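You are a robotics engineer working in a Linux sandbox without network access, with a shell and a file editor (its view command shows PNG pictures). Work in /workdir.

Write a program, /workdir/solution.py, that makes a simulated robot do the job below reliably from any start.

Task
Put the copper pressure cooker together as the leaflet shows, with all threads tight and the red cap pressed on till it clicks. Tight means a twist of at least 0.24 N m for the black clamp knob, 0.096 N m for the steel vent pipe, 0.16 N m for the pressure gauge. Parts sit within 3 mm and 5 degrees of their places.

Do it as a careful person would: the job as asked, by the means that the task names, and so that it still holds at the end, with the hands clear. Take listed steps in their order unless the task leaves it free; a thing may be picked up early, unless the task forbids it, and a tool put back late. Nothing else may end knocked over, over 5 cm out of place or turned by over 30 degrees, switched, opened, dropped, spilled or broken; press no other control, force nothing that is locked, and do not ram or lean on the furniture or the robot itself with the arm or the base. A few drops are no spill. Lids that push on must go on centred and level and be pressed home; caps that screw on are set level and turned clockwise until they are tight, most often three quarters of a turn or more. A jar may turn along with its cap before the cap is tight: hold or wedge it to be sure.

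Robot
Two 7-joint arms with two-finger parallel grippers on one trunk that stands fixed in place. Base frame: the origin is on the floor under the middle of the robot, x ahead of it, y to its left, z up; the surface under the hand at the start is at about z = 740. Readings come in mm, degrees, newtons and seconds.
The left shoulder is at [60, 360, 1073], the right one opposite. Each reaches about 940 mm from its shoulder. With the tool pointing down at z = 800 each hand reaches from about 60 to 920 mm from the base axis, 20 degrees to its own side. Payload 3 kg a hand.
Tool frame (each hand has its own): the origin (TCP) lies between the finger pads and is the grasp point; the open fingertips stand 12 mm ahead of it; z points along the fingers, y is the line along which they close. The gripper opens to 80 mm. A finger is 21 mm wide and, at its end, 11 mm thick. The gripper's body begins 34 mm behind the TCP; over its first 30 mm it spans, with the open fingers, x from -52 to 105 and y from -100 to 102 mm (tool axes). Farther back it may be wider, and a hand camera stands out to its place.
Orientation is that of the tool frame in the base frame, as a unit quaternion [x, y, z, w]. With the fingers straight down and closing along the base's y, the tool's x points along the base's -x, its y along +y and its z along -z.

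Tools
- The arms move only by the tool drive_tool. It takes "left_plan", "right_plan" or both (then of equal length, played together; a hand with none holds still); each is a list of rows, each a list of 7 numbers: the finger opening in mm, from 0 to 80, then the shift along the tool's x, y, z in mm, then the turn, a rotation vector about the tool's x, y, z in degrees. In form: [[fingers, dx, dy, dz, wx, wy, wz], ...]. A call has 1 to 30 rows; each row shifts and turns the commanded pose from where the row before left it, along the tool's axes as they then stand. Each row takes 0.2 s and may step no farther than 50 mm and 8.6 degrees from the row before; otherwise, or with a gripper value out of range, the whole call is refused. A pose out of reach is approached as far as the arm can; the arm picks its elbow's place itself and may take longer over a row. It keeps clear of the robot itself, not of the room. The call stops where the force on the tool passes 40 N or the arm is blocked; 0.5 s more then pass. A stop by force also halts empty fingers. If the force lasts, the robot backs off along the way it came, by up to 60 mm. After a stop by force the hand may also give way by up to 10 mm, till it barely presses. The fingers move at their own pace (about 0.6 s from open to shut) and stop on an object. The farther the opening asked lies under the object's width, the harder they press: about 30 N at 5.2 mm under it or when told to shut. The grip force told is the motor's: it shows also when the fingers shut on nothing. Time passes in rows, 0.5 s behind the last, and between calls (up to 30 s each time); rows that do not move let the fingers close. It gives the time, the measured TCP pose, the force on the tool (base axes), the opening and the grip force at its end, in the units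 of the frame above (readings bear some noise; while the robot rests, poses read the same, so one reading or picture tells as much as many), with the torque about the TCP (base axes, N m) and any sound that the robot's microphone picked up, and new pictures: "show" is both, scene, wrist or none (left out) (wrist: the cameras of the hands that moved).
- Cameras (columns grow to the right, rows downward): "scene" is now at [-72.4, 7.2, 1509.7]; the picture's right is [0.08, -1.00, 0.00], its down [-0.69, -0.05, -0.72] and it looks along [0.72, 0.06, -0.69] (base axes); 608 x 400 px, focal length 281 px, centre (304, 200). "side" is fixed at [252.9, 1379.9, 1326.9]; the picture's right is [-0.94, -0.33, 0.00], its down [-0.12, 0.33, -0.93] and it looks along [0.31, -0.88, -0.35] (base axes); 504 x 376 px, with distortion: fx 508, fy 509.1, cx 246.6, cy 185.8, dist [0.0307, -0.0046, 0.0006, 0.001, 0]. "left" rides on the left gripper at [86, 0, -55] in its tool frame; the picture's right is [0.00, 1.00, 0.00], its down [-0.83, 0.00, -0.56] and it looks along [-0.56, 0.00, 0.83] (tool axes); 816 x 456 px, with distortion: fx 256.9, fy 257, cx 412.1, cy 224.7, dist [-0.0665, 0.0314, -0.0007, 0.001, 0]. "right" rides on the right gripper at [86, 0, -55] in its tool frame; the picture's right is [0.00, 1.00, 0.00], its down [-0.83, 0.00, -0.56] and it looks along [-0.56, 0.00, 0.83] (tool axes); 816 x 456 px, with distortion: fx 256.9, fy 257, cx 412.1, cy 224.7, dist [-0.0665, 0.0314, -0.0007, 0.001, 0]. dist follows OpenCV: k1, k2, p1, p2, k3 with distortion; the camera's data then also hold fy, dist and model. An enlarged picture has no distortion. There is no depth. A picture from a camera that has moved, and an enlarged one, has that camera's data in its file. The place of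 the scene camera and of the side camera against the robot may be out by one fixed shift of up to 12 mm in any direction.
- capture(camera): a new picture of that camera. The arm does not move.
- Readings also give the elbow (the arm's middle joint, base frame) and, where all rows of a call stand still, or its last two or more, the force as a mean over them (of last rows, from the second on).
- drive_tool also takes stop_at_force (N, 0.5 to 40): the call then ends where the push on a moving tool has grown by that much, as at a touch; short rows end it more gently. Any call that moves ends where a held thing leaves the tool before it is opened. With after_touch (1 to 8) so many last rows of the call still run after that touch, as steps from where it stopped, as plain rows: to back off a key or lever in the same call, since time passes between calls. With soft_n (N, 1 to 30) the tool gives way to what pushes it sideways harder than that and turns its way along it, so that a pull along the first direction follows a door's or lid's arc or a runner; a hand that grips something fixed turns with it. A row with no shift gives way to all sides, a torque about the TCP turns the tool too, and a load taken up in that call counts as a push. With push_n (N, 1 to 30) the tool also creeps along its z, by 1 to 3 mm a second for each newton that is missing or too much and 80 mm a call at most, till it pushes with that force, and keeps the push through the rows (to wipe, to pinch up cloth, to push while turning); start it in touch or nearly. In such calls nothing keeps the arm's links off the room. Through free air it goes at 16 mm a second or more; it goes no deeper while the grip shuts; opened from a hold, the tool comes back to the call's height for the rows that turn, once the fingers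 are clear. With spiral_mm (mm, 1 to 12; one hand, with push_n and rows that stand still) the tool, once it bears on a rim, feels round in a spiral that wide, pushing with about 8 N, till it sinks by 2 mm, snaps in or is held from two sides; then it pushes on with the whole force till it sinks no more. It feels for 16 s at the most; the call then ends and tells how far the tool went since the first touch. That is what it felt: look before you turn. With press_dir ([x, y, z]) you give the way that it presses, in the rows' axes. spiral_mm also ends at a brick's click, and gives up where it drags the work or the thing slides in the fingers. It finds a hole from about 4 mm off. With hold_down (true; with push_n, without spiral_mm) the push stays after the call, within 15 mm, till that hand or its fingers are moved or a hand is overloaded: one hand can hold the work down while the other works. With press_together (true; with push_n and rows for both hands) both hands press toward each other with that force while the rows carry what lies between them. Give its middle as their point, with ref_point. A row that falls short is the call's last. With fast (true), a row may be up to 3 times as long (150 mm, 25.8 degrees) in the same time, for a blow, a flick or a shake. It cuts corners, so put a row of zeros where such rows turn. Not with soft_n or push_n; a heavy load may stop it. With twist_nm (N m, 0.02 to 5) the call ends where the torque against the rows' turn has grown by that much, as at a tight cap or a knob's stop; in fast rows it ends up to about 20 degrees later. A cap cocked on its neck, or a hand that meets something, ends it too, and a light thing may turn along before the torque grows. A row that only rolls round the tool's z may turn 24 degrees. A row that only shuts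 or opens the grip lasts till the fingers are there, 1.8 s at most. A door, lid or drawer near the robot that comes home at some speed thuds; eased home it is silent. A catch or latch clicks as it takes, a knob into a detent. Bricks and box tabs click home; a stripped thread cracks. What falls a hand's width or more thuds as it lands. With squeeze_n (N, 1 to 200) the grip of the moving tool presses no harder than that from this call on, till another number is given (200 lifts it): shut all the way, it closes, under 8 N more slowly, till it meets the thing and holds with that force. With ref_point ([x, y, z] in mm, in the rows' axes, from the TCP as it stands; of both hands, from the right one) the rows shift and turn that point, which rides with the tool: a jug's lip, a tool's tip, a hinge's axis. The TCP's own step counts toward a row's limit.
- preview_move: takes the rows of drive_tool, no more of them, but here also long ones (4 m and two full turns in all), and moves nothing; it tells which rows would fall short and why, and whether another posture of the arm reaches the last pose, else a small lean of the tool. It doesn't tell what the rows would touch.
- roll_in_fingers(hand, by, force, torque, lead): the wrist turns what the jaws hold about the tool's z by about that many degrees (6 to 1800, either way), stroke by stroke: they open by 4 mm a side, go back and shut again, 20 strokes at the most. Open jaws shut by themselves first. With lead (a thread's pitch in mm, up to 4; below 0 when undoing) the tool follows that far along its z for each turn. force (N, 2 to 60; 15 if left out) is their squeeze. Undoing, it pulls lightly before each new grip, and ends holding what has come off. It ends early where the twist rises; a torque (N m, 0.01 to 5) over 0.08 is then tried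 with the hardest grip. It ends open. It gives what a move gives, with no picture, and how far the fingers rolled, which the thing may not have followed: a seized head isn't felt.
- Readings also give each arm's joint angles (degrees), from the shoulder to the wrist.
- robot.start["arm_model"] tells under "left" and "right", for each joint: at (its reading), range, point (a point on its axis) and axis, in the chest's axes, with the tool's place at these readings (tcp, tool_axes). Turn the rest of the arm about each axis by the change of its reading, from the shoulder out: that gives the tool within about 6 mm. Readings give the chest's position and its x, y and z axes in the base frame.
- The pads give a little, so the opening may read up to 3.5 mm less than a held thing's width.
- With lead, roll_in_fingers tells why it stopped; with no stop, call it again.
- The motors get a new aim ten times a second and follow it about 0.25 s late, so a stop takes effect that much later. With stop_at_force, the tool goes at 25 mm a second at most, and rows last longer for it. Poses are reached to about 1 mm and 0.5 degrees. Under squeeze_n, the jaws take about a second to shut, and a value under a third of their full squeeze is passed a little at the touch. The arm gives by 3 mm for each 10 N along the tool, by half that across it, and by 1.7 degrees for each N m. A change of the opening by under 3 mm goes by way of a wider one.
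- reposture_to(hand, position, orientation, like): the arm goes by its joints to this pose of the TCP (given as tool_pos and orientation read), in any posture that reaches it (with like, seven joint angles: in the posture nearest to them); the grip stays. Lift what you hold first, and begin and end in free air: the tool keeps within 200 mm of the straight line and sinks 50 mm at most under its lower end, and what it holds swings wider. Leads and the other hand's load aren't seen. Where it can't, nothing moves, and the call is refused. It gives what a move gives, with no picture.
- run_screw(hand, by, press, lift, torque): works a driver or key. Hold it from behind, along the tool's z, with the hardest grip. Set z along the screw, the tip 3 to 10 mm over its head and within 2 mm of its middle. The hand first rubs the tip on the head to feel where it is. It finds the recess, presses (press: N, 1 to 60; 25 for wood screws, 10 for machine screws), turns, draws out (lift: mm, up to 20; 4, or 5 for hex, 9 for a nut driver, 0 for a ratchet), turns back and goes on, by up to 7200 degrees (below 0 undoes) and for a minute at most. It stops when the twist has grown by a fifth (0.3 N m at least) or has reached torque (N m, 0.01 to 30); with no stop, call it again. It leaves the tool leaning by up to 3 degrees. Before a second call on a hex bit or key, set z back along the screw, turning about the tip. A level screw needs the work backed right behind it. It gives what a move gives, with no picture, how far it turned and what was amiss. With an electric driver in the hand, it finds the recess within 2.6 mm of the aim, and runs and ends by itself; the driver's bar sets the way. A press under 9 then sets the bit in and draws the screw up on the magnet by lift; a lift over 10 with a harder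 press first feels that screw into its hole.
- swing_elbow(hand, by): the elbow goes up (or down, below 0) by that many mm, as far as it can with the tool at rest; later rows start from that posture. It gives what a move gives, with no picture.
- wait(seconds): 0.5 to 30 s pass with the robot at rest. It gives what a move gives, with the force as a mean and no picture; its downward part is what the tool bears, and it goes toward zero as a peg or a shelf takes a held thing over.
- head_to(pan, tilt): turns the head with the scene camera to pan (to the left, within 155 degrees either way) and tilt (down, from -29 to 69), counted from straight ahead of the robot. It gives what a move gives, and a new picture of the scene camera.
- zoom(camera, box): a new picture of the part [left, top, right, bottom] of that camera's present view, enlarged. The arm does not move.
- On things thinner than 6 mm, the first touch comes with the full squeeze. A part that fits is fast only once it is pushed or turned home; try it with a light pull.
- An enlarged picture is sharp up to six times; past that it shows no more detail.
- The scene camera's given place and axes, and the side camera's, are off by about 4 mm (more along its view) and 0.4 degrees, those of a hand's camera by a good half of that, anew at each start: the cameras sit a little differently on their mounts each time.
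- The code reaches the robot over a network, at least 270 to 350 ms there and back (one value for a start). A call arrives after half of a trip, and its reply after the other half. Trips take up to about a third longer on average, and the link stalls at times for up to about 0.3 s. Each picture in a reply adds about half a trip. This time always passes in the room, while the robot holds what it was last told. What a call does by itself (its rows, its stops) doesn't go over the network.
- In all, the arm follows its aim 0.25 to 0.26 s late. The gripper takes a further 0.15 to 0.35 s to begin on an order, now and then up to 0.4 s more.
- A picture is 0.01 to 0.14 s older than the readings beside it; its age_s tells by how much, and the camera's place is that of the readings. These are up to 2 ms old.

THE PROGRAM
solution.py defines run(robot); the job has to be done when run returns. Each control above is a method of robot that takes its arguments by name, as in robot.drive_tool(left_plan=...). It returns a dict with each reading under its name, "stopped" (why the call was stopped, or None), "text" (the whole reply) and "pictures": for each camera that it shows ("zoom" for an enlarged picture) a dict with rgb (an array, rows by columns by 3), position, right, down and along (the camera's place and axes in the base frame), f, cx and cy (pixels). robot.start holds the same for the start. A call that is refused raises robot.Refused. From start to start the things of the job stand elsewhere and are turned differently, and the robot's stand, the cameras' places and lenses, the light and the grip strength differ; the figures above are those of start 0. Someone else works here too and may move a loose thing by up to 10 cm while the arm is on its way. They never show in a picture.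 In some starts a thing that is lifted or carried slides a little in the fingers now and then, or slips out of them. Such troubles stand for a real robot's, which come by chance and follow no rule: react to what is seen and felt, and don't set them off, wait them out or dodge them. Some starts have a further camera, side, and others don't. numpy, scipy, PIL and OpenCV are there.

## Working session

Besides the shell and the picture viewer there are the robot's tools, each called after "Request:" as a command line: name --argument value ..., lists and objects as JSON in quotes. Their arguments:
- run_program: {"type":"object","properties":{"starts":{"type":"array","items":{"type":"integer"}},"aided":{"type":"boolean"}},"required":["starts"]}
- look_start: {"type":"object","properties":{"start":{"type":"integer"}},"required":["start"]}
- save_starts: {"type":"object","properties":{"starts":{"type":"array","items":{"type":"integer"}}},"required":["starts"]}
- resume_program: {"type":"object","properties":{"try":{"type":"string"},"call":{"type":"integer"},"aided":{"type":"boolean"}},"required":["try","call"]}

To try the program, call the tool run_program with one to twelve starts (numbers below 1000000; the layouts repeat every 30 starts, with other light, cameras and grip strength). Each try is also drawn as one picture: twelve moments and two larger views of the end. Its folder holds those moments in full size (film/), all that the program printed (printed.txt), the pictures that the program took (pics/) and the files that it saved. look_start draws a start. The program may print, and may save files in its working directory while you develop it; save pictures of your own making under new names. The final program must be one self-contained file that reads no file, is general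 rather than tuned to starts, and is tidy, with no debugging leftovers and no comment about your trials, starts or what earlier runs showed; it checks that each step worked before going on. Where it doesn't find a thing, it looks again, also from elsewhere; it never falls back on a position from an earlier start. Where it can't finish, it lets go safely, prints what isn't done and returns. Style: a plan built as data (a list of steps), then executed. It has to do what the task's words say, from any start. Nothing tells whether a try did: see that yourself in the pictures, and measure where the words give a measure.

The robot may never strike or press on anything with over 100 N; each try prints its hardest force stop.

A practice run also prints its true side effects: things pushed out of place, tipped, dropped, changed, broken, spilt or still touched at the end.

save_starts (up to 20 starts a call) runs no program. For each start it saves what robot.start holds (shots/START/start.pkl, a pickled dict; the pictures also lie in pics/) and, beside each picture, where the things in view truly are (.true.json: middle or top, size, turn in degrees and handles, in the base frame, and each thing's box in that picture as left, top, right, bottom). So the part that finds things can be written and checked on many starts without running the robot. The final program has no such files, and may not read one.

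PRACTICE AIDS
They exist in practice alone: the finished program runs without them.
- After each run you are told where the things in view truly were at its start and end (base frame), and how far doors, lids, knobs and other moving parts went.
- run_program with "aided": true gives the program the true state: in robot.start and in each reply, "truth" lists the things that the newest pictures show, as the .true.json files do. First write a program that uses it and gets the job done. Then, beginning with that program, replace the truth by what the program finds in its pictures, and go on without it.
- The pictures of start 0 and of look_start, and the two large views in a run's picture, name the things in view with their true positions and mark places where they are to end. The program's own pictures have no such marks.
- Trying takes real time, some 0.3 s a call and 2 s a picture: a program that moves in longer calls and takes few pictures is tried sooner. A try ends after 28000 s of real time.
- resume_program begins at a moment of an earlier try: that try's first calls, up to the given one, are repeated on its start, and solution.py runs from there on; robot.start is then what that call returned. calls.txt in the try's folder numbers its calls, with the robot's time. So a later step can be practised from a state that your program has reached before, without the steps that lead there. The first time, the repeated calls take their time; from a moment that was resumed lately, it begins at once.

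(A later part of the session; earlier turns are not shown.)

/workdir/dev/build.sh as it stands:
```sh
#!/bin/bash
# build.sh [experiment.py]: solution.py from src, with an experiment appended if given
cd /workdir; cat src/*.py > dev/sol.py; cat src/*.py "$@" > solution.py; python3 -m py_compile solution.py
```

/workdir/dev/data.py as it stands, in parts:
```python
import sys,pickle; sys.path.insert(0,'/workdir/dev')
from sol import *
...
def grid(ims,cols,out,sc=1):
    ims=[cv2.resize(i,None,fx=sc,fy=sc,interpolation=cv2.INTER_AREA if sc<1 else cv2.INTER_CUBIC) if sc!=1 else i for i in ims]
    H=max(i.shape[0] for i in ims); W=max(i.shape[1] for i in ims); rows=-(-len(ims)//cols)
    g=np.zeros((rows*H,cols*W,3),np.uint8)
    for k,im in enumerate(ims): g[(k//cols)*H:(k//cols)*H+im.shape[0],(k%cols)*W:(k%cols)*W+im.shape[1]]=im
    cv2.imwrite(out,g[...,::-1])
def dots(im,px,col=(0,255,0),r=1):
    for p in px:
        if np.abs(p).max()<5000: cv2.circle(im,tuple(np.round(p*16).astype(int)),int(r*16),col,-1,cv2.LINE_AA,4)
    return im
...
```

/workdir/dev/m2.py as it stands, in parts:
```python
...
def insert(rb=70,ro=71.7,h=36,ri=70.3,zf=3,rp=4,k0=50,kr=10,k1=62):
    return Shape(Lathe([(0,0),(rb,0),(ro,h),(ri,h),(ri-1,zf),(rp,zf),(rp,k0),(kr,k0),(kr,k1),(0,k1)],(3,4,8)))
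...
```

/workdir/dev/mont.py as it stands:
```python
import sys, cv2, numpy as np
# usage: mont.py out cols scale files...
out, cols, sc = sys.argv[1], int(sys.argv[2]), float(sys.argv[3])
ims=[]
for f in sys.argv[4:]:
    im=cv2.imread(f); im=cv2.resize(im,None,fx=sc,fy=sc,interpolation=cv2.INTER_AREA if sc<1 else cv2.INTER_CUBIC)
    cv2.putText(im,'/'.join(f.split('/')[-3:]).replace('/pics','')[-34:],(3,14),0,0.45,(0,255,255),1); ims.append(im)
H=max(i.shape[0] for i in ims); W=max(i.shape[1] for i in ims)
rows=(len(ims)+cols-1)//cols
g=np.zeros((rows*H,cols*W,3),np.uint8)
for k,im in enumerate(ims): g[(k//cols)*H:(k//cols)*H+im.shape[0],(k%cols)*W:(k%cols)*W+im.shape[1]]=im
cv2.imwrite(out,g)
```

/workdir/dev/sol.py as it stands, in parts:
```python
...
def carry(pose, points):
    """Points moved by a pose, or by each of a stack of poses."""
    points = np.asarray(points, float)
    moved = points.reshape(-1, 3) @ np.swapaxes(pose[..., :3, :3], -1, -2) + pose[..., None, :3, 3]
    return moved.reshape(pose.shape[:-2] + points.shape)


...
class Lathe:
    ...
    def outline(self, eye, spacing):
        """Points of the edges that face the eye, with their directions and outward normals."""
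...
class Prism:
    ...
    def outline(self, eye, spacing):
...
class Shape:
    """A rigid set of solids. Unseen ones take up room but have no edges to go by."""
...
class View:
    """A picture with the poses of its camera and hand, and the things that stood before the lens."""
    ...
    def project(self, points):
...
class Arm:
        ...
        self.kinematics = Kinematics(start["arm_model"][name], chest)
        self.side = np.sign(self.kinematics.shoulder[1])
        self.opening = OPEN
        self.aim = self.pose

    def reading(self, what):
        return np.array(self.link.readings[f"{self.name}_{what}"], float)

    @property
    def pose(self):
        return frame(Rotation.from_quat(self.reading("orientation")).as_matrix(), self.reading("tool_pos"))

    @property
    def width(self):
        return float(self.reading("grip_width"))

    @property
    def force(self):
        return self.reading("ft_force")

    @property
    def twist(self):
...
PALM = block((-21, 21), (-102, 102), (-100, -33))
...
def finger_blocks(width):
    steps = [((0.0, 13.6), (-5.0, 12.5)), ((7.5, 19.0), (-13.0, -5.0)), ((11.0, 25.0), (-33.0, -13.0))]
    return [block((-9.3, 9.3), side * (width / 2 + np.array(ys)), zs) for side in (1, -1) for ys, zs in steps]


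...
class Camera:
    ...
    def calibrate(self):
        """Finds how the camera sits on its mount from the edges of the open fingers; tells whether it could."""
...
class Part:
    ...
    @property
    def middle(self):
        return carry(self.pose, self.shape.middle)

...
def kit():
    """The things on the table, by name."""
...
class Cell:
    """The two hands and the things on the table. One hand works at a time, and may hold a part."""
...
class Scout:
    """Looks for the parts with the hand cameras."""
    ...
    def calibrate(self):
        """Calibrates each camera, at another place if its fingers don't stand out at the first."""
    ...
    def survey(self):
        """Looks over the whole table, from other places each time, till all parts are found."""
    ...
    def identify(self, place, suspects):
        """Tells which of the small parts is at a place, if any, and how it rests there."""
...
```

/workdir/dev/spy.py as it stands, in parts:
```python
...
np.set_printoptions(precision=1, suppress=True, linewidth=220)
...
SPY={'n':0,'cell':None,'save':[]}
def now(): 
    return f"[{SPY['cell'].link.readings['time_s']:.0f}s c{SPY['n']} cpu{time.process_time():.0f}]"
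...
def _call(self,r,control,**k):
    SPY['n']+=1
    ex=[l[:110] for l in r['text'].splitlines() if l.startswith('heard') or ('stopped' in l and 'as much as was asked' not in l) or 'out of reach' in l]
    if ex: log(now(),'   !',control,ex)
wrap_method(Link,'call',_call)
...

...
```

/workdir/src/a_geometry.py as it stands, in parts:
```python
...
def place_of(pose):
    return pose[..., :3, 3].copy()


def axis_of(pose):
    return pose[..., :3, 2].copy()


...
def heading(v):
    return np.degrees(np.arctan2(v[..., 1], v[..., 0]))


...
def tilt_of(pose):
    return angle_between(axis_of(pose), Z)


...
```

Request:
run_program --starts '[1,2,4,17,18,15]' --aided true

```text
start 1: the program crashed; ended at 43 s after 27 calls; force stops 0; side effects: none; picture: runs/023_start1/film.png
truly, at the start (base frame, mm): copper cooker pot middle [740.0, 4.0, 800.0], turned -90.0 degrees; cross trivet middle [855.0, 217.0, 748.0], turned -29.0 degrees; steel steamer insert middle [890.0, -174.0, 771.0], turned -70.0 degrees; blue sealing ring middle [690.0, 284.0, 745.0], turned -91.0 degrees; steel cooker lid middle [710.0, -353.0, 764.0], turned 131.0 degrees; brass valve weight middle [593.0, -21.0, 761.0], turned -90.0 degrees; black clamp knob middle [647.0, 198.0, 751.0], turned -77.0 degrees; black clamp knob middle [700.0, 274.0, 749.0], turned -87.0 degrees; steel vent pipe middle [580.0, -215.0, 756.0], turned 50.0 degrees; red safety cap middle [543.0, 73.0, 748.0], turned -126.0 degrees; pressure gauge middle [543.0, -168.0, 763.0], turned 154.0 degrees
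truly, at the end (base frame, mm): copper cooker pot middle [740.0, 4.0, 800.0], turned -90.0 degrees; cross trivet middle [855.0, 217.0, 748.0], turned -29.0 degrees; steel steamer insert middle [890.0, -174.0, 771.0], turned -70.0 degrees; blue sealing ring middle [690.0, 284.0, 745.0], turned -91.0 degrees; steel cooker lid middle [710.0, -353.0, 764.0], turned 131.0 degrees; brass valve weight middle [593.0, -21.0, 761.0], turned -90.0 degrees; black clamp knob middle [647.0, 198.0, 751.0], turned -77.0 degrees; black clamp knob middle [700.0, 274.0, 749.0], turned -87.0 degrees; steel vent pipe middle [580.0, -215.0, 756.0], turned 50.0 degrees; red safety cap middle [543.0, 73.0, 748.0], turned -126.0 degrees; pressure gauge middle [543.0, -168.0, 763.0], turned 154.0 degrees
[6s c5 cpu1]   calib True [ 84.4  -0.2 -54.1]
[13s c10 cpu2]   calib True [ 85.2  -0.8 -51.1]
[42s c27 cpu6]   large pot [739.4   4.1 739.5] T0.4 y-90.0
[42s c27 cpu7]   large ring [690.6 283.6 739.9] T0.2 y-0.0
[42s c27 cpu11]   large lid [ 708.7 -353.4  739.9] T0.1 y130.6
[42s c27 cpu12]   large insert [ 889.1 -175.   739.8] T0.3 y0.0
[42s c27 cpu14]   large trivet [855.  216.9 739.6] T0.1 y-28.4
[42s c27 cpu18]   large board [593.3   4.2 739.7] T0.0 y-90.0
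[42s c27 cpu21]   large leaflet [1013.3    4.5  740.1] T0.0 y-0.0
Traceback (most recent call last):
  File "solution.py", line 1411, in run
    cell=Cell(robot); scout=Scout(cell); scout.calibrate(); scout.survey()
                                                            ~~~~~~~~~~~~^^
  File "solution.py", line 1249, in survey
    self.find_small(plan)
    ~~~~~~~~~~~~~~~^^^^^^
  File "solution.py", line 1354, in new
    r=old(self,*a,**k); after(self,r,*a,**k); return r
  File "solution.py", line 1297, in find_small
    self.identify(place, [part for part in loose if part.pose is None])
    ~~~~~~~~~~~~~^^^^^^^^^^^^^^^^^^^^^^^^^^^^^^^^^^^^^^^^^^^^^^^^^^^^^^
  File "solution.py", line 1401, in idf
    _id(self,place,suspects); f=[p for p in suspects if p.pose is not None]
    ~~~^^^^^^^^^^^^^^^^^^^^^
  File "solution.py", line 1303, in identify
    views = self.look_round(Part("thing", SMALL_THING, 360, pose=shift(place)))
  File "solution.py", line 1397, in lr
    def lr(self,part,**k): LAST['round']=_lr(self,part,**k); return LAST['round']
                                         ~~~^^^^^^^^^^^^^^^
  File "solution.py", line 1225, in look_round
    arm, poses = self.cell.viewpoints(part)
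                 ~~~~~~~~~~~~~~~~~~~~^^^^^^
  File "solution.py", line 1054, in viewpoints
    poses = np.array([hand_pose(part.middle + Z * (height + part.shape.size / 10) - toward(yaw) * (20 + 1.5 * lean), yaw, lean)
                                ^^^^^^^^^^^
AttributeError: 'Part' object has no attribute 'middle'

start 2: the program crashed; ended at 44 s after 27 calls; force stops 0; side effects: none; picture: runs/023_start2/film.png
truly, at the start (base frame, mm): copper cooker pot middle [776.0, -31.0, 800.0], turned -90.0 degrees; cross trivet middle [895.0, 178.0, 748.0], turned -53.0 degrees; steel steamer insert middle [921.0, -201.0, 771.0], turned -90.0 degrees; blue sealing ring middle [741.0, 298.0, 745.0], turned -105.0 degrees; steel cooker lid middle [728.0, -317.0, 764.0], turned -23.0 degrees; brass valve weight middle [649.0, 134.0, 757.0], turned -86.0 degrees; black clamp knob middle [650.0, 245.0, 749.0], turned -89.0 degrees; black clamp knob middle [735.0, 320.0, 749.0], turned 154.0 degrees; steel vent pipe middle [683.0, 164.0, 756.0], turned -81.0 degrees; red safety cap middle [626.0, -104.0, 756.0], turned -91.0 degrees; pressure gauge middle [629.0, -156.0, 771.0], turned -90.0 degrees
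truly, at the end (base frame, mm): copper cooker pot middle [776.0, -31.0, 800.0], turned -90.0 degrees; cross trivet middle [895.0, 178.0, 748.0], turned -53.0 degrees; steel steamer insert middle [921.0, -201.0, 771.0], turned -90.0 degrees; blue sealing ring middle [741.0, 298.0, 745.0], turned -105.0 degrees; steel cooker lid middle [728.0, -317.0, 764.0], turned -23.0 degrees; brass valve weight middle [649.0, 134.0, 757.0], turned -86.0 degrees; black clamp knob middle [650.0, 245.0, 749.0], turned -89.0 degrees; black clamp knob middle [735.0, 320.0, 749.0], turned 154.0 degrees; steel vent pipe middle [683.0, 164.0, 756.0], turned -81.0 degrees; red safety cap middle [626.0, -104.0, 756.0], turned -91.0 degrees; pressure gauge middle [629.0, -156.0, 771.0], turned -90.0 degrees
[6s c5 cpu1]   calib True [ 85.8   0.9 -54. ]
[13s c10 cpu2]   calib True [ 85.7  -2.7 -52.7]
[44s c27 cpu6]   large pot [774.7 -31.6 739.8] T0.4 y-90.0
[44s c27 cpu7]   large ring [741.  297.6 740.1] T0.3 y0.0
[44s c27 cpu11]   large lid [ 727.8 -317.   740. ] T0.1 y-22.7
[44s c27 cpu13]   large insert [ 920.5 -201.9  739.8] T0.2 y-0.0
[44s c27 cpu14]   large trivet [894.4 177.3 739.9] T0.2 y37.3
[44s c27 cpu18]   large board [628.7 -31.3 739.6] T0.1 y-90.0
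[44s c27 cpu21]   large leaflet [1047.6  -33.   740. ] T0.0 y-1.0
Traceback (most recent call last):
  File "solution.py", line 1411, in run
    cell=Cell(robot); scout=Scout(cell); scout.calibrate(); scout.survey()
                                                            ~~~~~~~~~~~~^^
  File "solution.py", line 1249, in survey
    self.find_small(plan)
    ~~~~~~~~~~~~~~~^^^^^^
  File "solution.py", line 1354, in new
    r=old(self,*a,**k); after(self,r,*a,**k); return r
  File "solution.py", line 1297, in find_small
    self.identify(place, [part for part in loose if part.pose is None])
    ~~~~~~~~~~~~~^^^^^^^^^^^^^^^^^^^^^^^^^^^^^^^^^^^^^^^^^^^^^^^^^^^^^^
  File "solution.py", line 1401, in idf
    _id(self,place,suspects); f=[p for p in suspects if p.pose is not None]
    ~~~^^^^^^^^^^^^^^^^^^^^^
  File "solution.py", line 1303, in identify
    views = self.look_round(Part("thing", SMALL_THING, 360, pose=shift(place)))
  File "solution.py", line 1397, in lr
    def lr(self,part,**k): LAST['round']=_lr(self,part,**k); return LAST['round']
                                         ~~~^^^^^^^^^^^^^^^
  File "solution.py", line 1225, in look_round
    arm, poses = self.cell.viewpoints(part)
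                 ~~~~~~~~~~~~~~~~~~~~^^^^^^
  File "solution.py", line 1054, in viewpoints
    poses = np.array([hand_pose(part.middle + Z * (height + part.shape.size / 10) - toward(yaw) * (20 + 1.5 * lean), yaw, lean)
                                ^^^^^^^^^^^
AttributeError: 'Part' object has no attribute 'middle'

start 4: the program crashed; ended at 43 s after 27 calls; force stops 0; side effects: none; picture: runs/023_start4/film.png
truly, at the start (base frame, mm): copper cooker pot middle [776.0, 40.0, 800.0], turned -90.0 degrees; cross trivet middle [871.0, 245.0, 748.0], turned -45.0 degrees; steel steamer insert middle [921.0, -130.0, 771.0], turned -90.0 degrees; blue sealing ring middle [698.0, 344.0, 745.0], turned -73.0 degrees; steel cooker lid middle [726.0, -270.0, 764.0], turned -17.0 degrees; brass valve weight middle [583.0, 199.0, 753.0], turned -143.0 degrees; black clamp knob middle [678.0, 302.0, 749.0], turned -6.0 degrees; black clamp knob middle [818.0, 362.0, 749.0], turned 80.0 degrees; steel vent pipe middle [692.0, 369.0, 756.0], turned -18.0 degrees; red safety cap middle [593.0, 130.0, 752.0], turned -32.0 degrees; pressure gauge middle [629.0, -85.0, 771.0], turned -90.0 degrees
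truly, at the end (base frame, mm): copper cooker pot middle [776.0, 40.0, 800.0], turned -90.0 degrees; cross trivet middle [871.0, 245.0, 748.0], turned -45.0 degrees; steel steamer insert middle [921.0, -130.0, 771.0], turned -90.0 degrees; blue sealing ring middle [698.0, 344.0, 745.0], turned -73.0 degrees; steel cooker lid middle [726.0, -270.0, 764.0], turned -17.0 degrees; brass valve weight middle [583.0, 199.0, 753.0], turned -143.0 degrees; black clamp knob middle [678.0, 302.0, 749.0], turned -6.0 degrees; black clamp knob middle [818.0, 362.0, 749.0], turned 80.0 degrees; steel vent pipe middle [692.0, 369.0, 756.0], turned -18.0 degrees; red safety cap middle [593.0, 130.0, 752.0], turned -32.0 degrees; pressure gauge middle [629.0, -85.0, 771.0], turned -90.0 degrees
[6s c5 cpu1]   calib True [ 86.   -0.2 -55.8]
[14s c10 cpu2]   calib True [ 83.6   1.7 -55.9]
[43s c27 cpu5]   large pot [776.7  38.4 738.7] T0.0 y-90.1
[43s c27 cpu7]   large ring [699.1 343.8 740.2] T0.2 y0.0
[43s c27 cpu11]   large lid [ 726.4 -271.5  740.4] T0.1 y-16.5
[43s c27 cpu12]   large insert [ 922.1 -132.7  739.8] T0.1 y-0.0
[43s c27 cpu14]   large trivet [871.4 245.2 739.8] T0.2 y-44.8
[43s c27 cpu17]   large board [629.6  38.6 739. ] T0.2 y-90.1
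[43s c27 cpu21]   large leaflet [1027.    46.7  739.9] T0.0 y6.9
Traceback (most recent call last):
  File "solution.py", line 1411, in run
    cell=Cell(robot); scout=Scout(cell); scout.calibrate(); scout.survey()
                                                            ~~~~~~~~~~~~^^
  File "solution.py", line 1249, in survey
    self.find_small(plan)
    ~~~~~~~~~~~~~~~^^^^^^
  File "solution.py", line 1354, in new
    r=old(self,*a,**k); after(self,r,*a,**k); return r
  File "solution.py", line 1297, in find_small
    self.identify(place, [part for part in loose if part.pose is None])
    ~~~~~~~~~~~~~^^^^^^^^^^^^^^^^^^^^^^^^^^^^^^^^^^^^^^^^^^^^^^^^^^^^^^
  File "solution.py", line 1401, in idf
    _id(self,place,suspects); f=[p for p in suspects if p.pose is not None]
    ~~~^^^^^^^^^^^^^^^^^^^^^
  File "solution.py", line 1303, in identify
    views = self.look_round(Part("thing", SMALL_THING, 360, pose=shift(place)))
  File "solution.py", line 1397, in lr
    def lr(self,part,**k): LAST['round']=_lr(self,part,**k); return LAST['round']
                                         ~~~^^^^^^^^^^^^^^^
  File "solution.py", line 1225, in look_round
    arm, poses = self.cell.viewpoints(part)
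                 ~~~~~~~~~~~~~~~~~~~~^^^^^^
  File "solution.py", line 1054, in viewpoints
    poses = np.array([hand_pose(part.middle + Z * (height + part.shape.size / 10) - toward(yaw) * (20 + 1.5 * lean), yaw, lean)
                                ^^^^^^^^^^^
AttributeError: 'Part' object has no attribute 'middle'

start 17: the program crashed; ended at 42 s after 27 calls; force stops 0; side effects: none; picture: runs/023_start17/film.png
truly, at the start (base frame, mm): copper cooker pot middle [740.0, 146.0, 800.0], turned -90.0 degrees; cross trivet middle [891.0, 372.0, 748.0], turned -43.0 degrees; steel steamer insert middle [895.0, -63.0, 771.0], turned -122.0 degrees; blue sealing ring middle [681.0, 415.0, 745.0], turned -88.0 degrees; steel cooker lid middle [702.0, -243.0, 764.0], turned -134.0 degrees; brass valve weight middle [680.0, 407.0, 753.0], turned 9.0 degrees; black clamp knob middle [607.0, 313.0, 749.0], turned -113.0 degrees; black clamp knob middle [562.0, 380.0, 749.0], turned 35.0 degrees; steel vent pipe middle [572.0, 497.0, 756.0], turned -7.0 degrees; red safety cap middle [593.0, 71.0, 756.0], turned -90.0 degrees; pressure gauge middle [600.0, -91.0, 763.0], turned -55.0 degrees
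truly, at the end (base frame, mm): copper cooker pot middle [740.0, 146.0, 800.0], turned -90.0 degrees; cross trivet middle [891.0, 372.0, 748.0], turned -43.0 degrees; steel steamer insert middle [895.0, -63.0, 771.0], turned -122.0 degrees; blue sealing ring middle [681.0, 415.0, 745.0], turned -88.0 degrees; steel cooker lid middle [702.0, -243.0, 764.0], turned -134.0 degrees; brass valve weight middle [680.0, 407.0, 753.0], turned 9.0 degrees; black clamp knob middle [607.0, 313.0, 749.0], turned -113.0 degrees; black clamp knob middle [562.0, 380.0, 749.0], turned 35.0 degrees; steel vent pipe middle [572.0, 497.0, 756.0], turned -7.0 degrees; red safety cap middle [593.0, 71.0, 756.0], turned -90.0 degrees; pressure gauge middle [600.0, -91.0, 763.0], turned -55.0 degrees
[6s c5 cpu1]   calib True [ 86.8   1.7 -57. ]
[13s c10 cpu2]   calib True [ 86.3   0.5 -57.2]
[42s c27 cpu6]   large pot [739.3 146.7 739.6] T0.5 y-89.9
[42s c27 cpu7]   large ring [680.  415.9 740.4] T0.2 y-0.0
[42s c27 cpu11]   large lid [ 702.1 -242.7  740.1] T0.1 y-133.7
[42s c27 cpu12]   large insert [895.6 -61.8 739.8] T0.0 y-0.0
[42s c27 cpu14]   large trivet [889.2 372.9 739.4] T0.1 y-43.0
[42s c27 cpu18]   large board [593.  146.2 739.8] T0.0 y90.0
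[42s c27 cpu21]   large leaflet [1012.1  149.1  740.2] T0.0 y0.0
Traceback (most recent call last):
  File "solution.py", line 1411, in run
    cell=Cell(robot); scout=Scout(cell); scout.calibrate(); scout.survey()
                                                            ~~~~~~~~~~~~^^
  File "solution.py", line 1249, in survey
    self.find_small(plan)
    ~~~~~~~~~~~~~~~^^^^^^
  File "solution.py", line 1354, in new
    r=old(self,*a,**k); after(self,r,*a,**k); return r
  File "solution.py", line 1297, in find_small
    self.identify(place, [part for part in loose if part.pose is None])
    ~~~~~~~~~~~~~^^^^^^^^^^^^^^^^^^^^^^^^^^^^^^^^^^^^^^^^^^^^^^^^^^^^^^
  File "solution.py", line 1401, in idf
    _id(self,place,suspects); f=[p for p in suspects if p.pose is not None]
    ~~~^^^^^^^^^^^^^^^^^^^^^
  File "solution.py", line 1303, in identify
    views = self.look_round(Part("thing", SMALL_THING, 360, pose=shift(place)))
  File "solution.py", line 1397, in lr
    def lr(self,part,**k): LAST['round']=_lr(self,part,**k); return LAST['round']
                                         ~~~^^^^^^^^^^^^^^^
  File "solution.py", line 1225, in look_round
    arm, poses = self.cell.viewpoints(part)
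                 ~~~~~~~~~~~~~~~~~~~~^^^^^^
  File "solution.py", line 1054, in viewpoints
    poses = np.array([hand_pose(part.middle + Z * (height + part.shape.size / 10) - toward(yaw) * (20 + 1.5 * lean), yaw, lean)
                                ^^^^^^^^^^^
AttributeError: 'Part' object has no attribute 'middle'

start 18: the program crashed; ended at 42 s after 27 calls; force stops 0; side effects: none; picture: runs/023_start18/film.png
truly, at the start (base frame, mm): copper cooker pot middle [740.0, 146.0, 800.0], turned -90.0 degrees; cross trivet middle [835.0, 351.0, 748.0], turned -45.0 degrees; steel steamer insert middle [885.0, -45.0, 771.0], turned -81.0 degrees; blue sealing ring middle [687.0, 470.0, 745.0], turned -122.0 degrees; steel cooker lid middle [646.0, -233.0, 764.0], turned -134.0 degrees; brass valve weight middle [555.0, 270.0, 757.0], turned 170.0 degrees; black clamp knob middle [701.0, 466.0, 749.0], turned 5.0 degrees; black clamp knob middle [613.0, 298.0, 757.0], turned 73.0 degrees; steel vent pipe middle [589.0, 200.0, 764.0], turned -103.0 degrees; red safety cap middle [551.0, 80.0, 748.0], turned -29.0 degrees; pressure gauge middle [593.0, 21.0, 771.0], turned -90.0 degrees
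truly, at the end (base frame, mm): copper cooker pot middle [740.0, 146.0, 800.0], turned -90.0 degrees; cross trivet middle [835.0, 351.0, 748.0], turned -45.0 degrees; steel steamer insert middle [885.0, -45.0, 771.0], turned -81.0 degrees; blue sealing ring middle [687.0, 470.0, 745.0], turned -122.0 degrees; steel cooker lid middle [646.0, -233.0, 764.0], turned -134.0 degrees; brass valve weight middle [555.0, 270.0, 757.0], turned 170.0 degrees; black clamp knob middle [701.0, 466.0, 749.0], turned 5.0 degrees; black clamp knob middle [613.0, 298.0, 757.0], turned 73.0 degrees; steel vent pipe middle [589.0, 200.0, 764.0], turned -103.0 degrees; red safety cap middle [551.0, 80.0, 748.0], turned -29.0 degrees; pressure gauge middle [593.0, 21.0, 771.0], turned -90.0 degrees
[6s c5 cpu1]   calib True [ 86.2   0.5 -51.8]
[14s c10 cpu2]   calib True [ 87.5  -1.3 -56.9]
[42s c27 cpu6]   large pot [739.3 145.4 739.4] T0.4 y-89.9
[42s c27 cpu7]   large ring [686.9 470.  739.7] T0.1 y-0.0
[42s c27 cpu11]   large lid [ 646.1 -233.   740. ] T0.1 y-134.1
[42s c27 cpu13]   large insert [885.9 -45.3 739.8] T0.1 y0.0
[42s c27 cpu14]   large trivet [834.4 350.4 739.6] T0.1 y-44.8
[42s c27 cpu18]   large board [592.9 145.  739.9] T0.1 y-90.1
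[42s c27 cpu21]   large leaflet [1015.3  196.6  740.1] T0.0 y-0.4
Traceback (most recent call last):
  File "solution.py", line 1411, in run
    cell=Cell(robot); scout=Scout(cell); scout.calibrate(); scout.survey()
                                                            ~~~~~~~~~~~~^^
  File "solution.py", line 1249, in survey
    self.find_small(plan)
    ~~~~~~~~~~~~~~~^^^^^^
  File "solution.py", line 1354, in new
    r=old(self,*a,**k); after(self,r,*a,**k); return r
  File "solution.py", line 1297, in find_small
    self.identify(place, [part for part in loose if part.pose is None])
    ~~~~~~~~~~~~~^^^^^^^^^^^^^^^^^^^^^^^^^^^^^^^^^^^^^^^^^^^^^^^^^^^^^^
  File "solution.py", line 1401, in idf
    _id(self,place,suspects); f=[p for p in suspects if p.pose is not None]
    ~~~^^^^^^^^^^^^^^^^^^^^^
  File "solution.py", line 1303, in identify
    views = self.look_round(Part("thing", SMALL_THING, 360, pose=shift(place)))
  File "solution.py", line 1397, in lr
    def lr(self,part,**k): LAST['round']=_lr(self,part,**k); return LAST['round']
                                         ~~~^^^^^^^^^^^^^^^
  File "solution.py", line 1225, in look_round
    arm, poses = self.cell.viewpoints(part)
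                 ~~~~~~~~~~~~~~~~~~~~^^^^^^
  File "solution.py", line 1054, in viewpoints
    poses = np.array([hand_pose(part.middle + Z * (height + part.shape.size / 10) - toward(yaw) * (20 + 1.5 * lean), yaw, lean)
                                ^^^^^^^^^^^
AttributeError: 'Part' object has no attribute 'middle'

start 15: the program crashed; ended at 44 s after 27 calls; force stops 0; side effects: none; picture: runs/023_start15/film.png
truly, at the start (base frame, mm): copper cooker pot middle [740.0, 146.0, 800.0], turned -90.0 degrees; cross trivet middle [835.0, 351.0, 748.0], turned -45.0 degrees; steel steamer insert middle [869.0, -39.0, 771.0], turned -106.0 degrees; blue sealing ring middle [714.0, 473.0, 745.0], turned -64.0 degrees; steel cooker lid middle [681.0, -239.0, 764.0], turned -72.0 degrees; brass valve weight middle [593.0, 172.0, 761.0], turned -78.0 degrees; black clamp knob middle [560.0, 411.0, 749.0], turned 164.0 degrees; black clamp knob middle [545.0, 255.0, 749.0], turned -164.0 degrees; steel vent pipe middle [619.0, 338.0, 756.0], turned -66.0 degrees; red safety cap middle [536.0, 86.0, 748.0], turned 79.0 degrees; pressure gauge middle [543.0, -21.0, 763.0], turned 128.0 degrees
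truly, at the end (base frame, mm): copper cooker pot middle [740.0, 146.0, 800.0], turned -90.0 degrees; cross trivet middle [835.0, 351.0, 748.0], turned -45.0 degrees; steel steamer insert middle [869.0, -39.0, 771.0], turned -106.0 degrees; blue sealing ring middle [714.0, 473.0, 745.0], turned -64.0 degrees; steel cooker lid middle [681.0, -239.0, 764.0], turned -72.0 degrees; brass valve weight middle [593.0, 172.0, 761.0], turned -78.0 degrees; black clamp knob middle [560.0, 411.0, 749.0], turned 164.0 degrees; black clamp knob middle [545.0, 255.0, 749.0], turned -164.0 degrees; steel vent pipe middle [619.0, 338.0, 756.0], turned -66.0 degrees; red safety cap middle [536.0, 86.0, 748.0], turned 79.0 degrees; pressure gauge middle [543.0, -21.0, 763.0], turned 128.0 degrees
[6s c5 cpu1]   calib True [ 88.   -0.6 -55.5]
[14s c10 cpu2]   calib True [ 87.5  -1.3 -54.6]
[43s c27 cpu6]   large pot [739.7 146.7 739.6] T0.4 y-90.0
[43s c27 cpu7]   large ring [712.9 473.5 741. ] T0.2 y-0.0
[43s c27 cpu11]   large lid [ 681.4 -238.5  739.9] T0.1 y-72.1
[43s c27 cpu13]   large insert [869.3 -37.6 739.8] T0.1 y-0.0
[43s c27 cpu14]   large trivet [834.3 352.  740.5] T0.1 y-44.5
[43s c27 cpu17]   large board [593.3 146.7 739.9] T0.0 y-89.8
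[43s c27 cpu20]   large leaflet [1013.1  149.1  740.1] T0.0 y1.8
Traceback (most recent call last):
  File "solution.py", line 1411, in run
    cell=Cell(robot); scout=Scout(cell); scout.calibrate(); scout.survey()
                                                            ~~~~~~~~~~~~^^
  File "solution.py", line 1249, in survey
    self.find_small(plan)
    ~~~~~~~~~~~~~~~^^^^^^
  File "solution.py", line 1354, in new
    r=old(self,*a,**k); after(self,r,*a,**k); return r
  File "solution.py", line 1297, in find_small
    self.identify(place, [part for part in loose if part.pose is None])
    ~~~~~~~~~~~~~^^^^^^^^^^^^^^^^^^^^^^^^^^^^^^^^^^^^^^^^^^^^^^^^^^^^^^
  File "solution.py", line 1401, in idf
    _id(self,place,suspects); f=[p for p in suspects if p.pose is not None]
    ~~~^^^^^^^^^^^^^^^^^^^^^
  File "solution.py", line 1303, in identify
    views = self.look_round(Part("thing", SMALL_THING, 360, pose=shift(place)))
  File "solution.py", line 1397, in lr
    def lr(self,part,**k): LAST['round']=_lr(self,part,**k); return LAST['round']
                                         ~~~^^^^^^^^^^^^^^^
  File "solution.py", line 1225, in look_round
    arm, poses = self.cell.viewpoints(part)
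                 ~~~~~~~~~~~~~~~~~~~~^^^^^^
  File "solution.py", line 1054, in viewpoints
    poses = np.array([hand_pose(part.middle + Z * (height + part.shape.size / 10) - toward(yaw) * (20 + 1.5 * lean), yaw, lean)
                                ^^^^^^^^^^^
AttributeError: 'Part' object has no attribute 'middle'
```

```bash
cd /workdir; python3 - <<'E'
p='src/f_parts.py'; s=open(p).read()
if 'def middle' not in s:
    s=s.replace('''    @property
    def root(self):''','''    @property
    def middle(self):
        return carry(self.pose, self.shape.middle)

    @property
    def root(self):''')
open(p,'w').write(s)
p='dev/spy.py'; s=open(p).read()
if 'log.txt' not in s:
    s=s.replace("SPY={","""import builtins
def log(*a):
    with open('log.txt','a') as f: builtins.print(*a,file=f)
SPY={""").replace('print(now()','log(now()')
    s+='''
def spied(run):
    def wrapped(robot):
        try: run(robot)
        except Exception as e:
            log(traceback.format_exc()); print('CRASH',repr(e)[:150])
        log(now(),'mem',resource.getrusage(resource.RUSAGE_SELF).ru_maxrss//1024)
    return wrapped
'''
open(p,'w').write(s)
E
cat > dev/r1.py <<'E'
@spied
def run(robot):
    cell=Cell(robot); scout=Scout(cell); scout.calibrate(); scout.survey()
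E
dev/build.sh dev/spy.py dev/r1.py; python3 -m pyflakes dev/sol.py 2>&1 | head
```

```text
python3.13: No module named pyflakes
```

Request:
run_program --starts '[4]' --aided true

```text
start 4: the program ran to its end; ended at 202 s after 52 calls; force stops 0; side effects: none; picture: runs/024_start4/film.png
truly, at the start (base frame, mm): copper cooker pot middle [776.0, 40.0, 800.0], turned -90.0 degrees; cross trivet middle [871.0, 245.0, 748.0], turned -45.0 degrees; steel steamer insert middle [921.0, -130.0, 771.0], turned -90.0 degrees; blue sealing ring middle [698.0, 344.0, 745.0], turned -73.0 degrees; steel cooker lid middle [726.0, -270.0, 764.0], turned -17.0 degrees; brass valve weight middle [583.0, 199.0, 753.0], turned -143.0 degrees; black clamp knob middle [678.0, 302.0, 749.0], turned -6.0 degrees; black clamp knob middle [818.0, 362.0, 749.0], turned 80.0 degrees; steel vent pipe middle [692.0, 369.0, 756.0], turned -18.0 degrees; red safety cap middle [593.0, 130.0, 752.0], turned -32.0 degrees; pressure gauge middle [629.0, -85.0, 771.0], turned -90.0 degrees
truly, at the end (base frame, mm): copper cooker pot middle [776.0, 40.0, 800.0], turned -90.0 degrees; cross trivet middle [871.0, 245.0, 748.0], turned -45.0 degrees; steel steamer insert middle [921.0, -130.0, 771.0], turned -90.0 degrees; blue sealing ring middle [698.0, 344.0, 745.0], turned -73.0 degrees; steel cooker lid middle [726.0, -270.0, 764.0], turned -17.0 degrees; brass valve weight middle [583.0, 199.0, 753.0], turned -143.0 degrees; black clamp knob middle [678.0, 302.0, 749.0], turned -6.0 degrees; black clamp knob middle [818.0, 362.0, 749.0], turned 80.0 degrees; steel vent pipe middle [692.0, 369.0, 756.0], turned -18.0 degrees; red safety cap middle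 [593.0, 130.0, 752.0], turned -32.0 degrees; pressure gauge middle [629.0, -85.0, 771.0], turned -90.0 degrees
```

```bash
cd /workdir; tail -n +10 runs/024*/log.txt; ls runs/024*/; python3 dev/mont.py v/m.png 2 0.45 runs/024*/d*.jpg
```

```text
[78s c31 cpu49]   id [827.5 365.  740. ] first knob [818.5 361.9 741. ] T0.0 y20.0 mid [818.5 361.9 750.3] s0.76 tone 0.4
[105s c35 cpu72]   id [587.5 195.  740. ] weight [578.2 204.9 754.2] T90.0 y-51.0 mid [585.9 194.7 754.2] s0.71 tone 0.1
[136s c39 cpu90]   id [682.5 302.5 740. ] second knob [677.8 302.1 741.2] T0.0 y-5.8 mid [677.8 302.1 750.4] s0.83 tone 0.4
[161s c43 cpu102]   id [595. 130. 740.] cap [596.2 129.9 745.8] T27.8 y179.9 mid [592.5 129.9 752.9] s0.79 tone 0.7
[175s c44 cpu102]    ! swing_elbow ['left hand out of reach, approached as far as the arm can: row 1']
[182s c48 cpu112]   id [632.5 -80.  747.6] gauge [628.6 -85.4 748.8] T0.0 y0.0 mid [628.6 -85.4 771.8] s0.71 tone 0.2
[201s c52 cpu117]   id [695. 370. 740.] vent pipe [692.6 368.9 741. ] T0.0 y0.0 mid [692.6 368.9 756.9] s0.42 tone 0.2
[201s c52 cpu117] mem 257
calls.txt
d0031_id_first_knob.jpg
d0035_id_weight.jpg
d0039_id_second_knob.jpg
d0043_id_cap.jpg
d0048_id_gauge.jpg
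d0052_id_vent_pipe.jpg
film
film.png
log.txt
pics
printed.txt
solution.py
views.pkl
```

View /workdir/v/m.png

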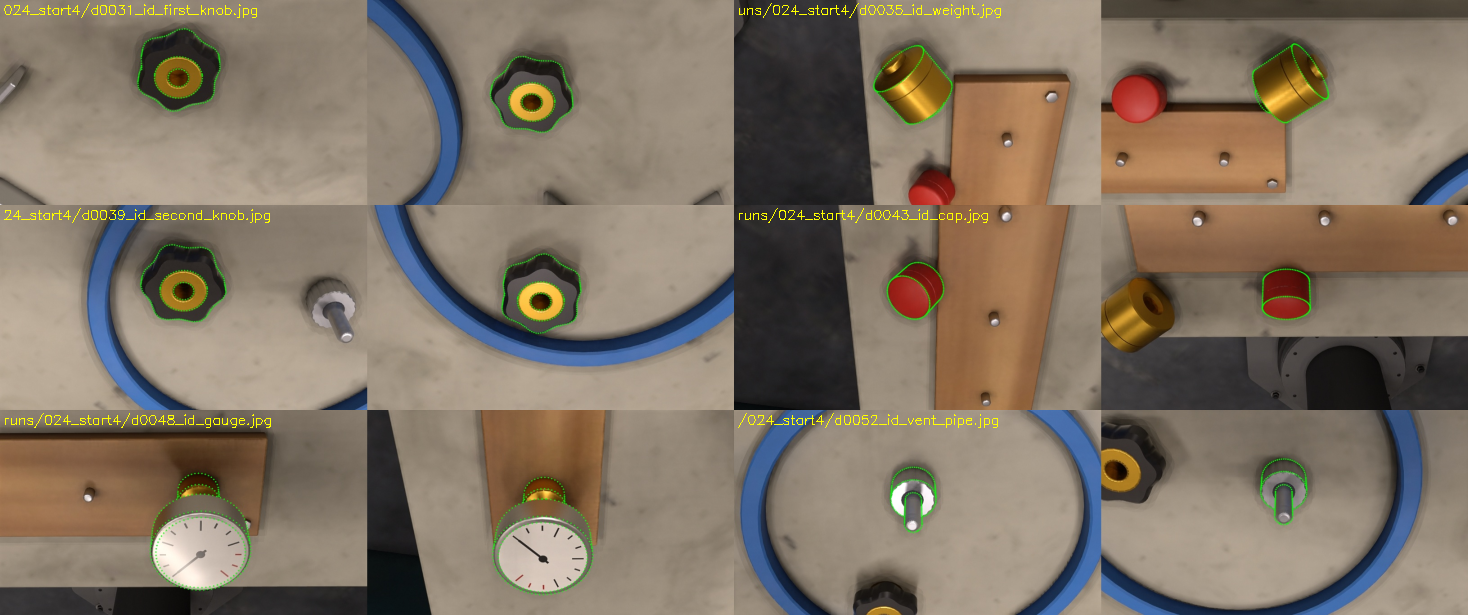

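```bash
cd /workdir; cat > dev/off.py <<'E'
import sys,time,glob; sys.path.insert(0,'/workdir/dev')
from data import *
def records(path):
    with open(path,'rb') as f:
        while True:
            try: yield pickle.load(f)
            except EOFError: return
def unpack(d,K):
    pic=dict(d['pic']); pic['rgb']=cv2.imdecode(pic['rgb'],1)
    return View(pic,d['camera'],d['tool'],[(Shape(*finger_blocks(d['width']),PALM),d['tool'])]+[(K[n].shape,P) for n,P in d['load']])
class FakeCell(Cell):
    def __init__(s,poses):
        s.parts=kit(); s.load=None
        for n,P in poses.items(): s.parts[n].pose=P
def pp(P): return 'None' if P is None else f"{place_of(P).round(1)} T{tilt_of(P):.1f} h{heading(axis_of(P)):.0f}"
def overlay(views,things,others=()):
    ims=[]
    for v in views:
        im=np.ascontiguousarray(v.rgb.copy())
        for sh,P in things: dots(im,v.project(v.outline(sh,P,others)[0]))
        ims.append(im)
    return ims
def replay_id(r):
    c=FakeCell(r['poses']); sus=[c.parts[n] for n in r['suspects']]
    for p in sus: p.pose=None
    V=[unpack(d,c.parts) for d in r['views']]; sc=Scout(c); sc.look_round=lambda *a,**k:V
    t=time.process_time(); sc.identify(r['place'],sus); f=[p for p in sus if p.pose is not None]
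    return c,V,(f[0] if f else None),time.process_time()-t
E
cat > /tmp/a.py <<'E'
import sys; sys.path.insert(0,'/workdir/dev')
from off import *
import cProfile,pstats
R=[r for r in records('/workdir/runs/024_start4/views.pkl') if r['tag']=='identify']
pr=cProfile.Profile(); pr.enable(); c,V,p,t=replay_id(R[1]); pr.disable(); print(p.name,pp(p.pose),t)
pstats.Stats(pr).sort_stats('cumtime').print_stats(22)
c2,V2,_,_=replay_id(R[3])
grid([V[0].rgb[60:300,280:520],V[1].rgb[60:300,300:540],V2[1].rgb[120:360,0:240]],3,'/workdir/v/m.png',2)
E
python3 /tmp/a.py | cut -c1-130 | grep -v "^$" | head -32
```

```text
weight [578.2 204.9 754.2] T90.0 h-53 25.464011505000002
         2428136 function calls (2427948 primitive calls) in 25.765 seconds
   Ordered by: cumulative time
   List reduced from 256 to 22 due to restriction <22>
   ncalls  tottime  percall  cumtime  percall filename:lineno(function)
        1    0.000    0.000   25.766   25.766 /workdir/dev/off.py:23(replay_id)
        1    0.002    0.002   25.497   25.497 /workdir/dev/sol.py:1303(identify)
       20    0.015    0.001   16.578    0.829 /workdir/dev/sol.py:480(best_matches)
       15    0.000    0.000   11.965    0.798 /workdir/dev/sol.py:493(locate)
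      400    0.644    0.002   11.934    0.030 /workdir/dev/sol.py:419(match)
      760    0.062    0.000    8.764    0.012 /workdir/dev/sol.py:427(outline)
       30    0.000    0.000    8.210    0.274 /workdir/dev/sol.py:474(fit)
       30    0.108    0.004    8.202    0.273 /workdir/dev/sol.py:437(align)
     3540    5.152    0.001    5.951    0.002 /workdir/dev/sol.py:357(project)
      790    0.202    0.000    4.638    0.006 /workdir/dev/sol.py:374(sees)
      760    0.098    0.000    4.173    0.005 /workdir/dev/sol.py:291(outline)
      360    0.002    0.000    4.155    0.012 /workdir/dev/sol.py:476(<lambda>)
     7900    1.192    0.000    4.137    0.001 /workdir/dev/sol.py:301(hides)
      790    0.031    0.000    4.111    0.005 /workdir/dev/sol.py:395(sample)
      400    0.009    0.000    3.840    0.010 /workdir/dev/sol.py:389(grain)
      360    0.304    0.001    3.750    0.010 /workdir/dev/sol.py:402(edges_near)
     1950    0.335    0.000    3.690    0.002 /workdir/dev/sol.py:370(frames)
      430    1.425    0.003    3.427    0.008 /workdir/dev/sol.py:382(tones)
   191100    3.338    0.000    3.338    0.000 {method 'reduce' of 'numpy.ufunc' objects}
      290    2.966    0.010    2.966    0.010 {GaussianBlur}
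       40    0.429    0.011    2.794    0.070 /workdir/dev/sol.py:333(grain_of)
     1708    0.013    0.000    2.792    0.002 /workdir/dev/sol.py:293(<genexpr>)
```

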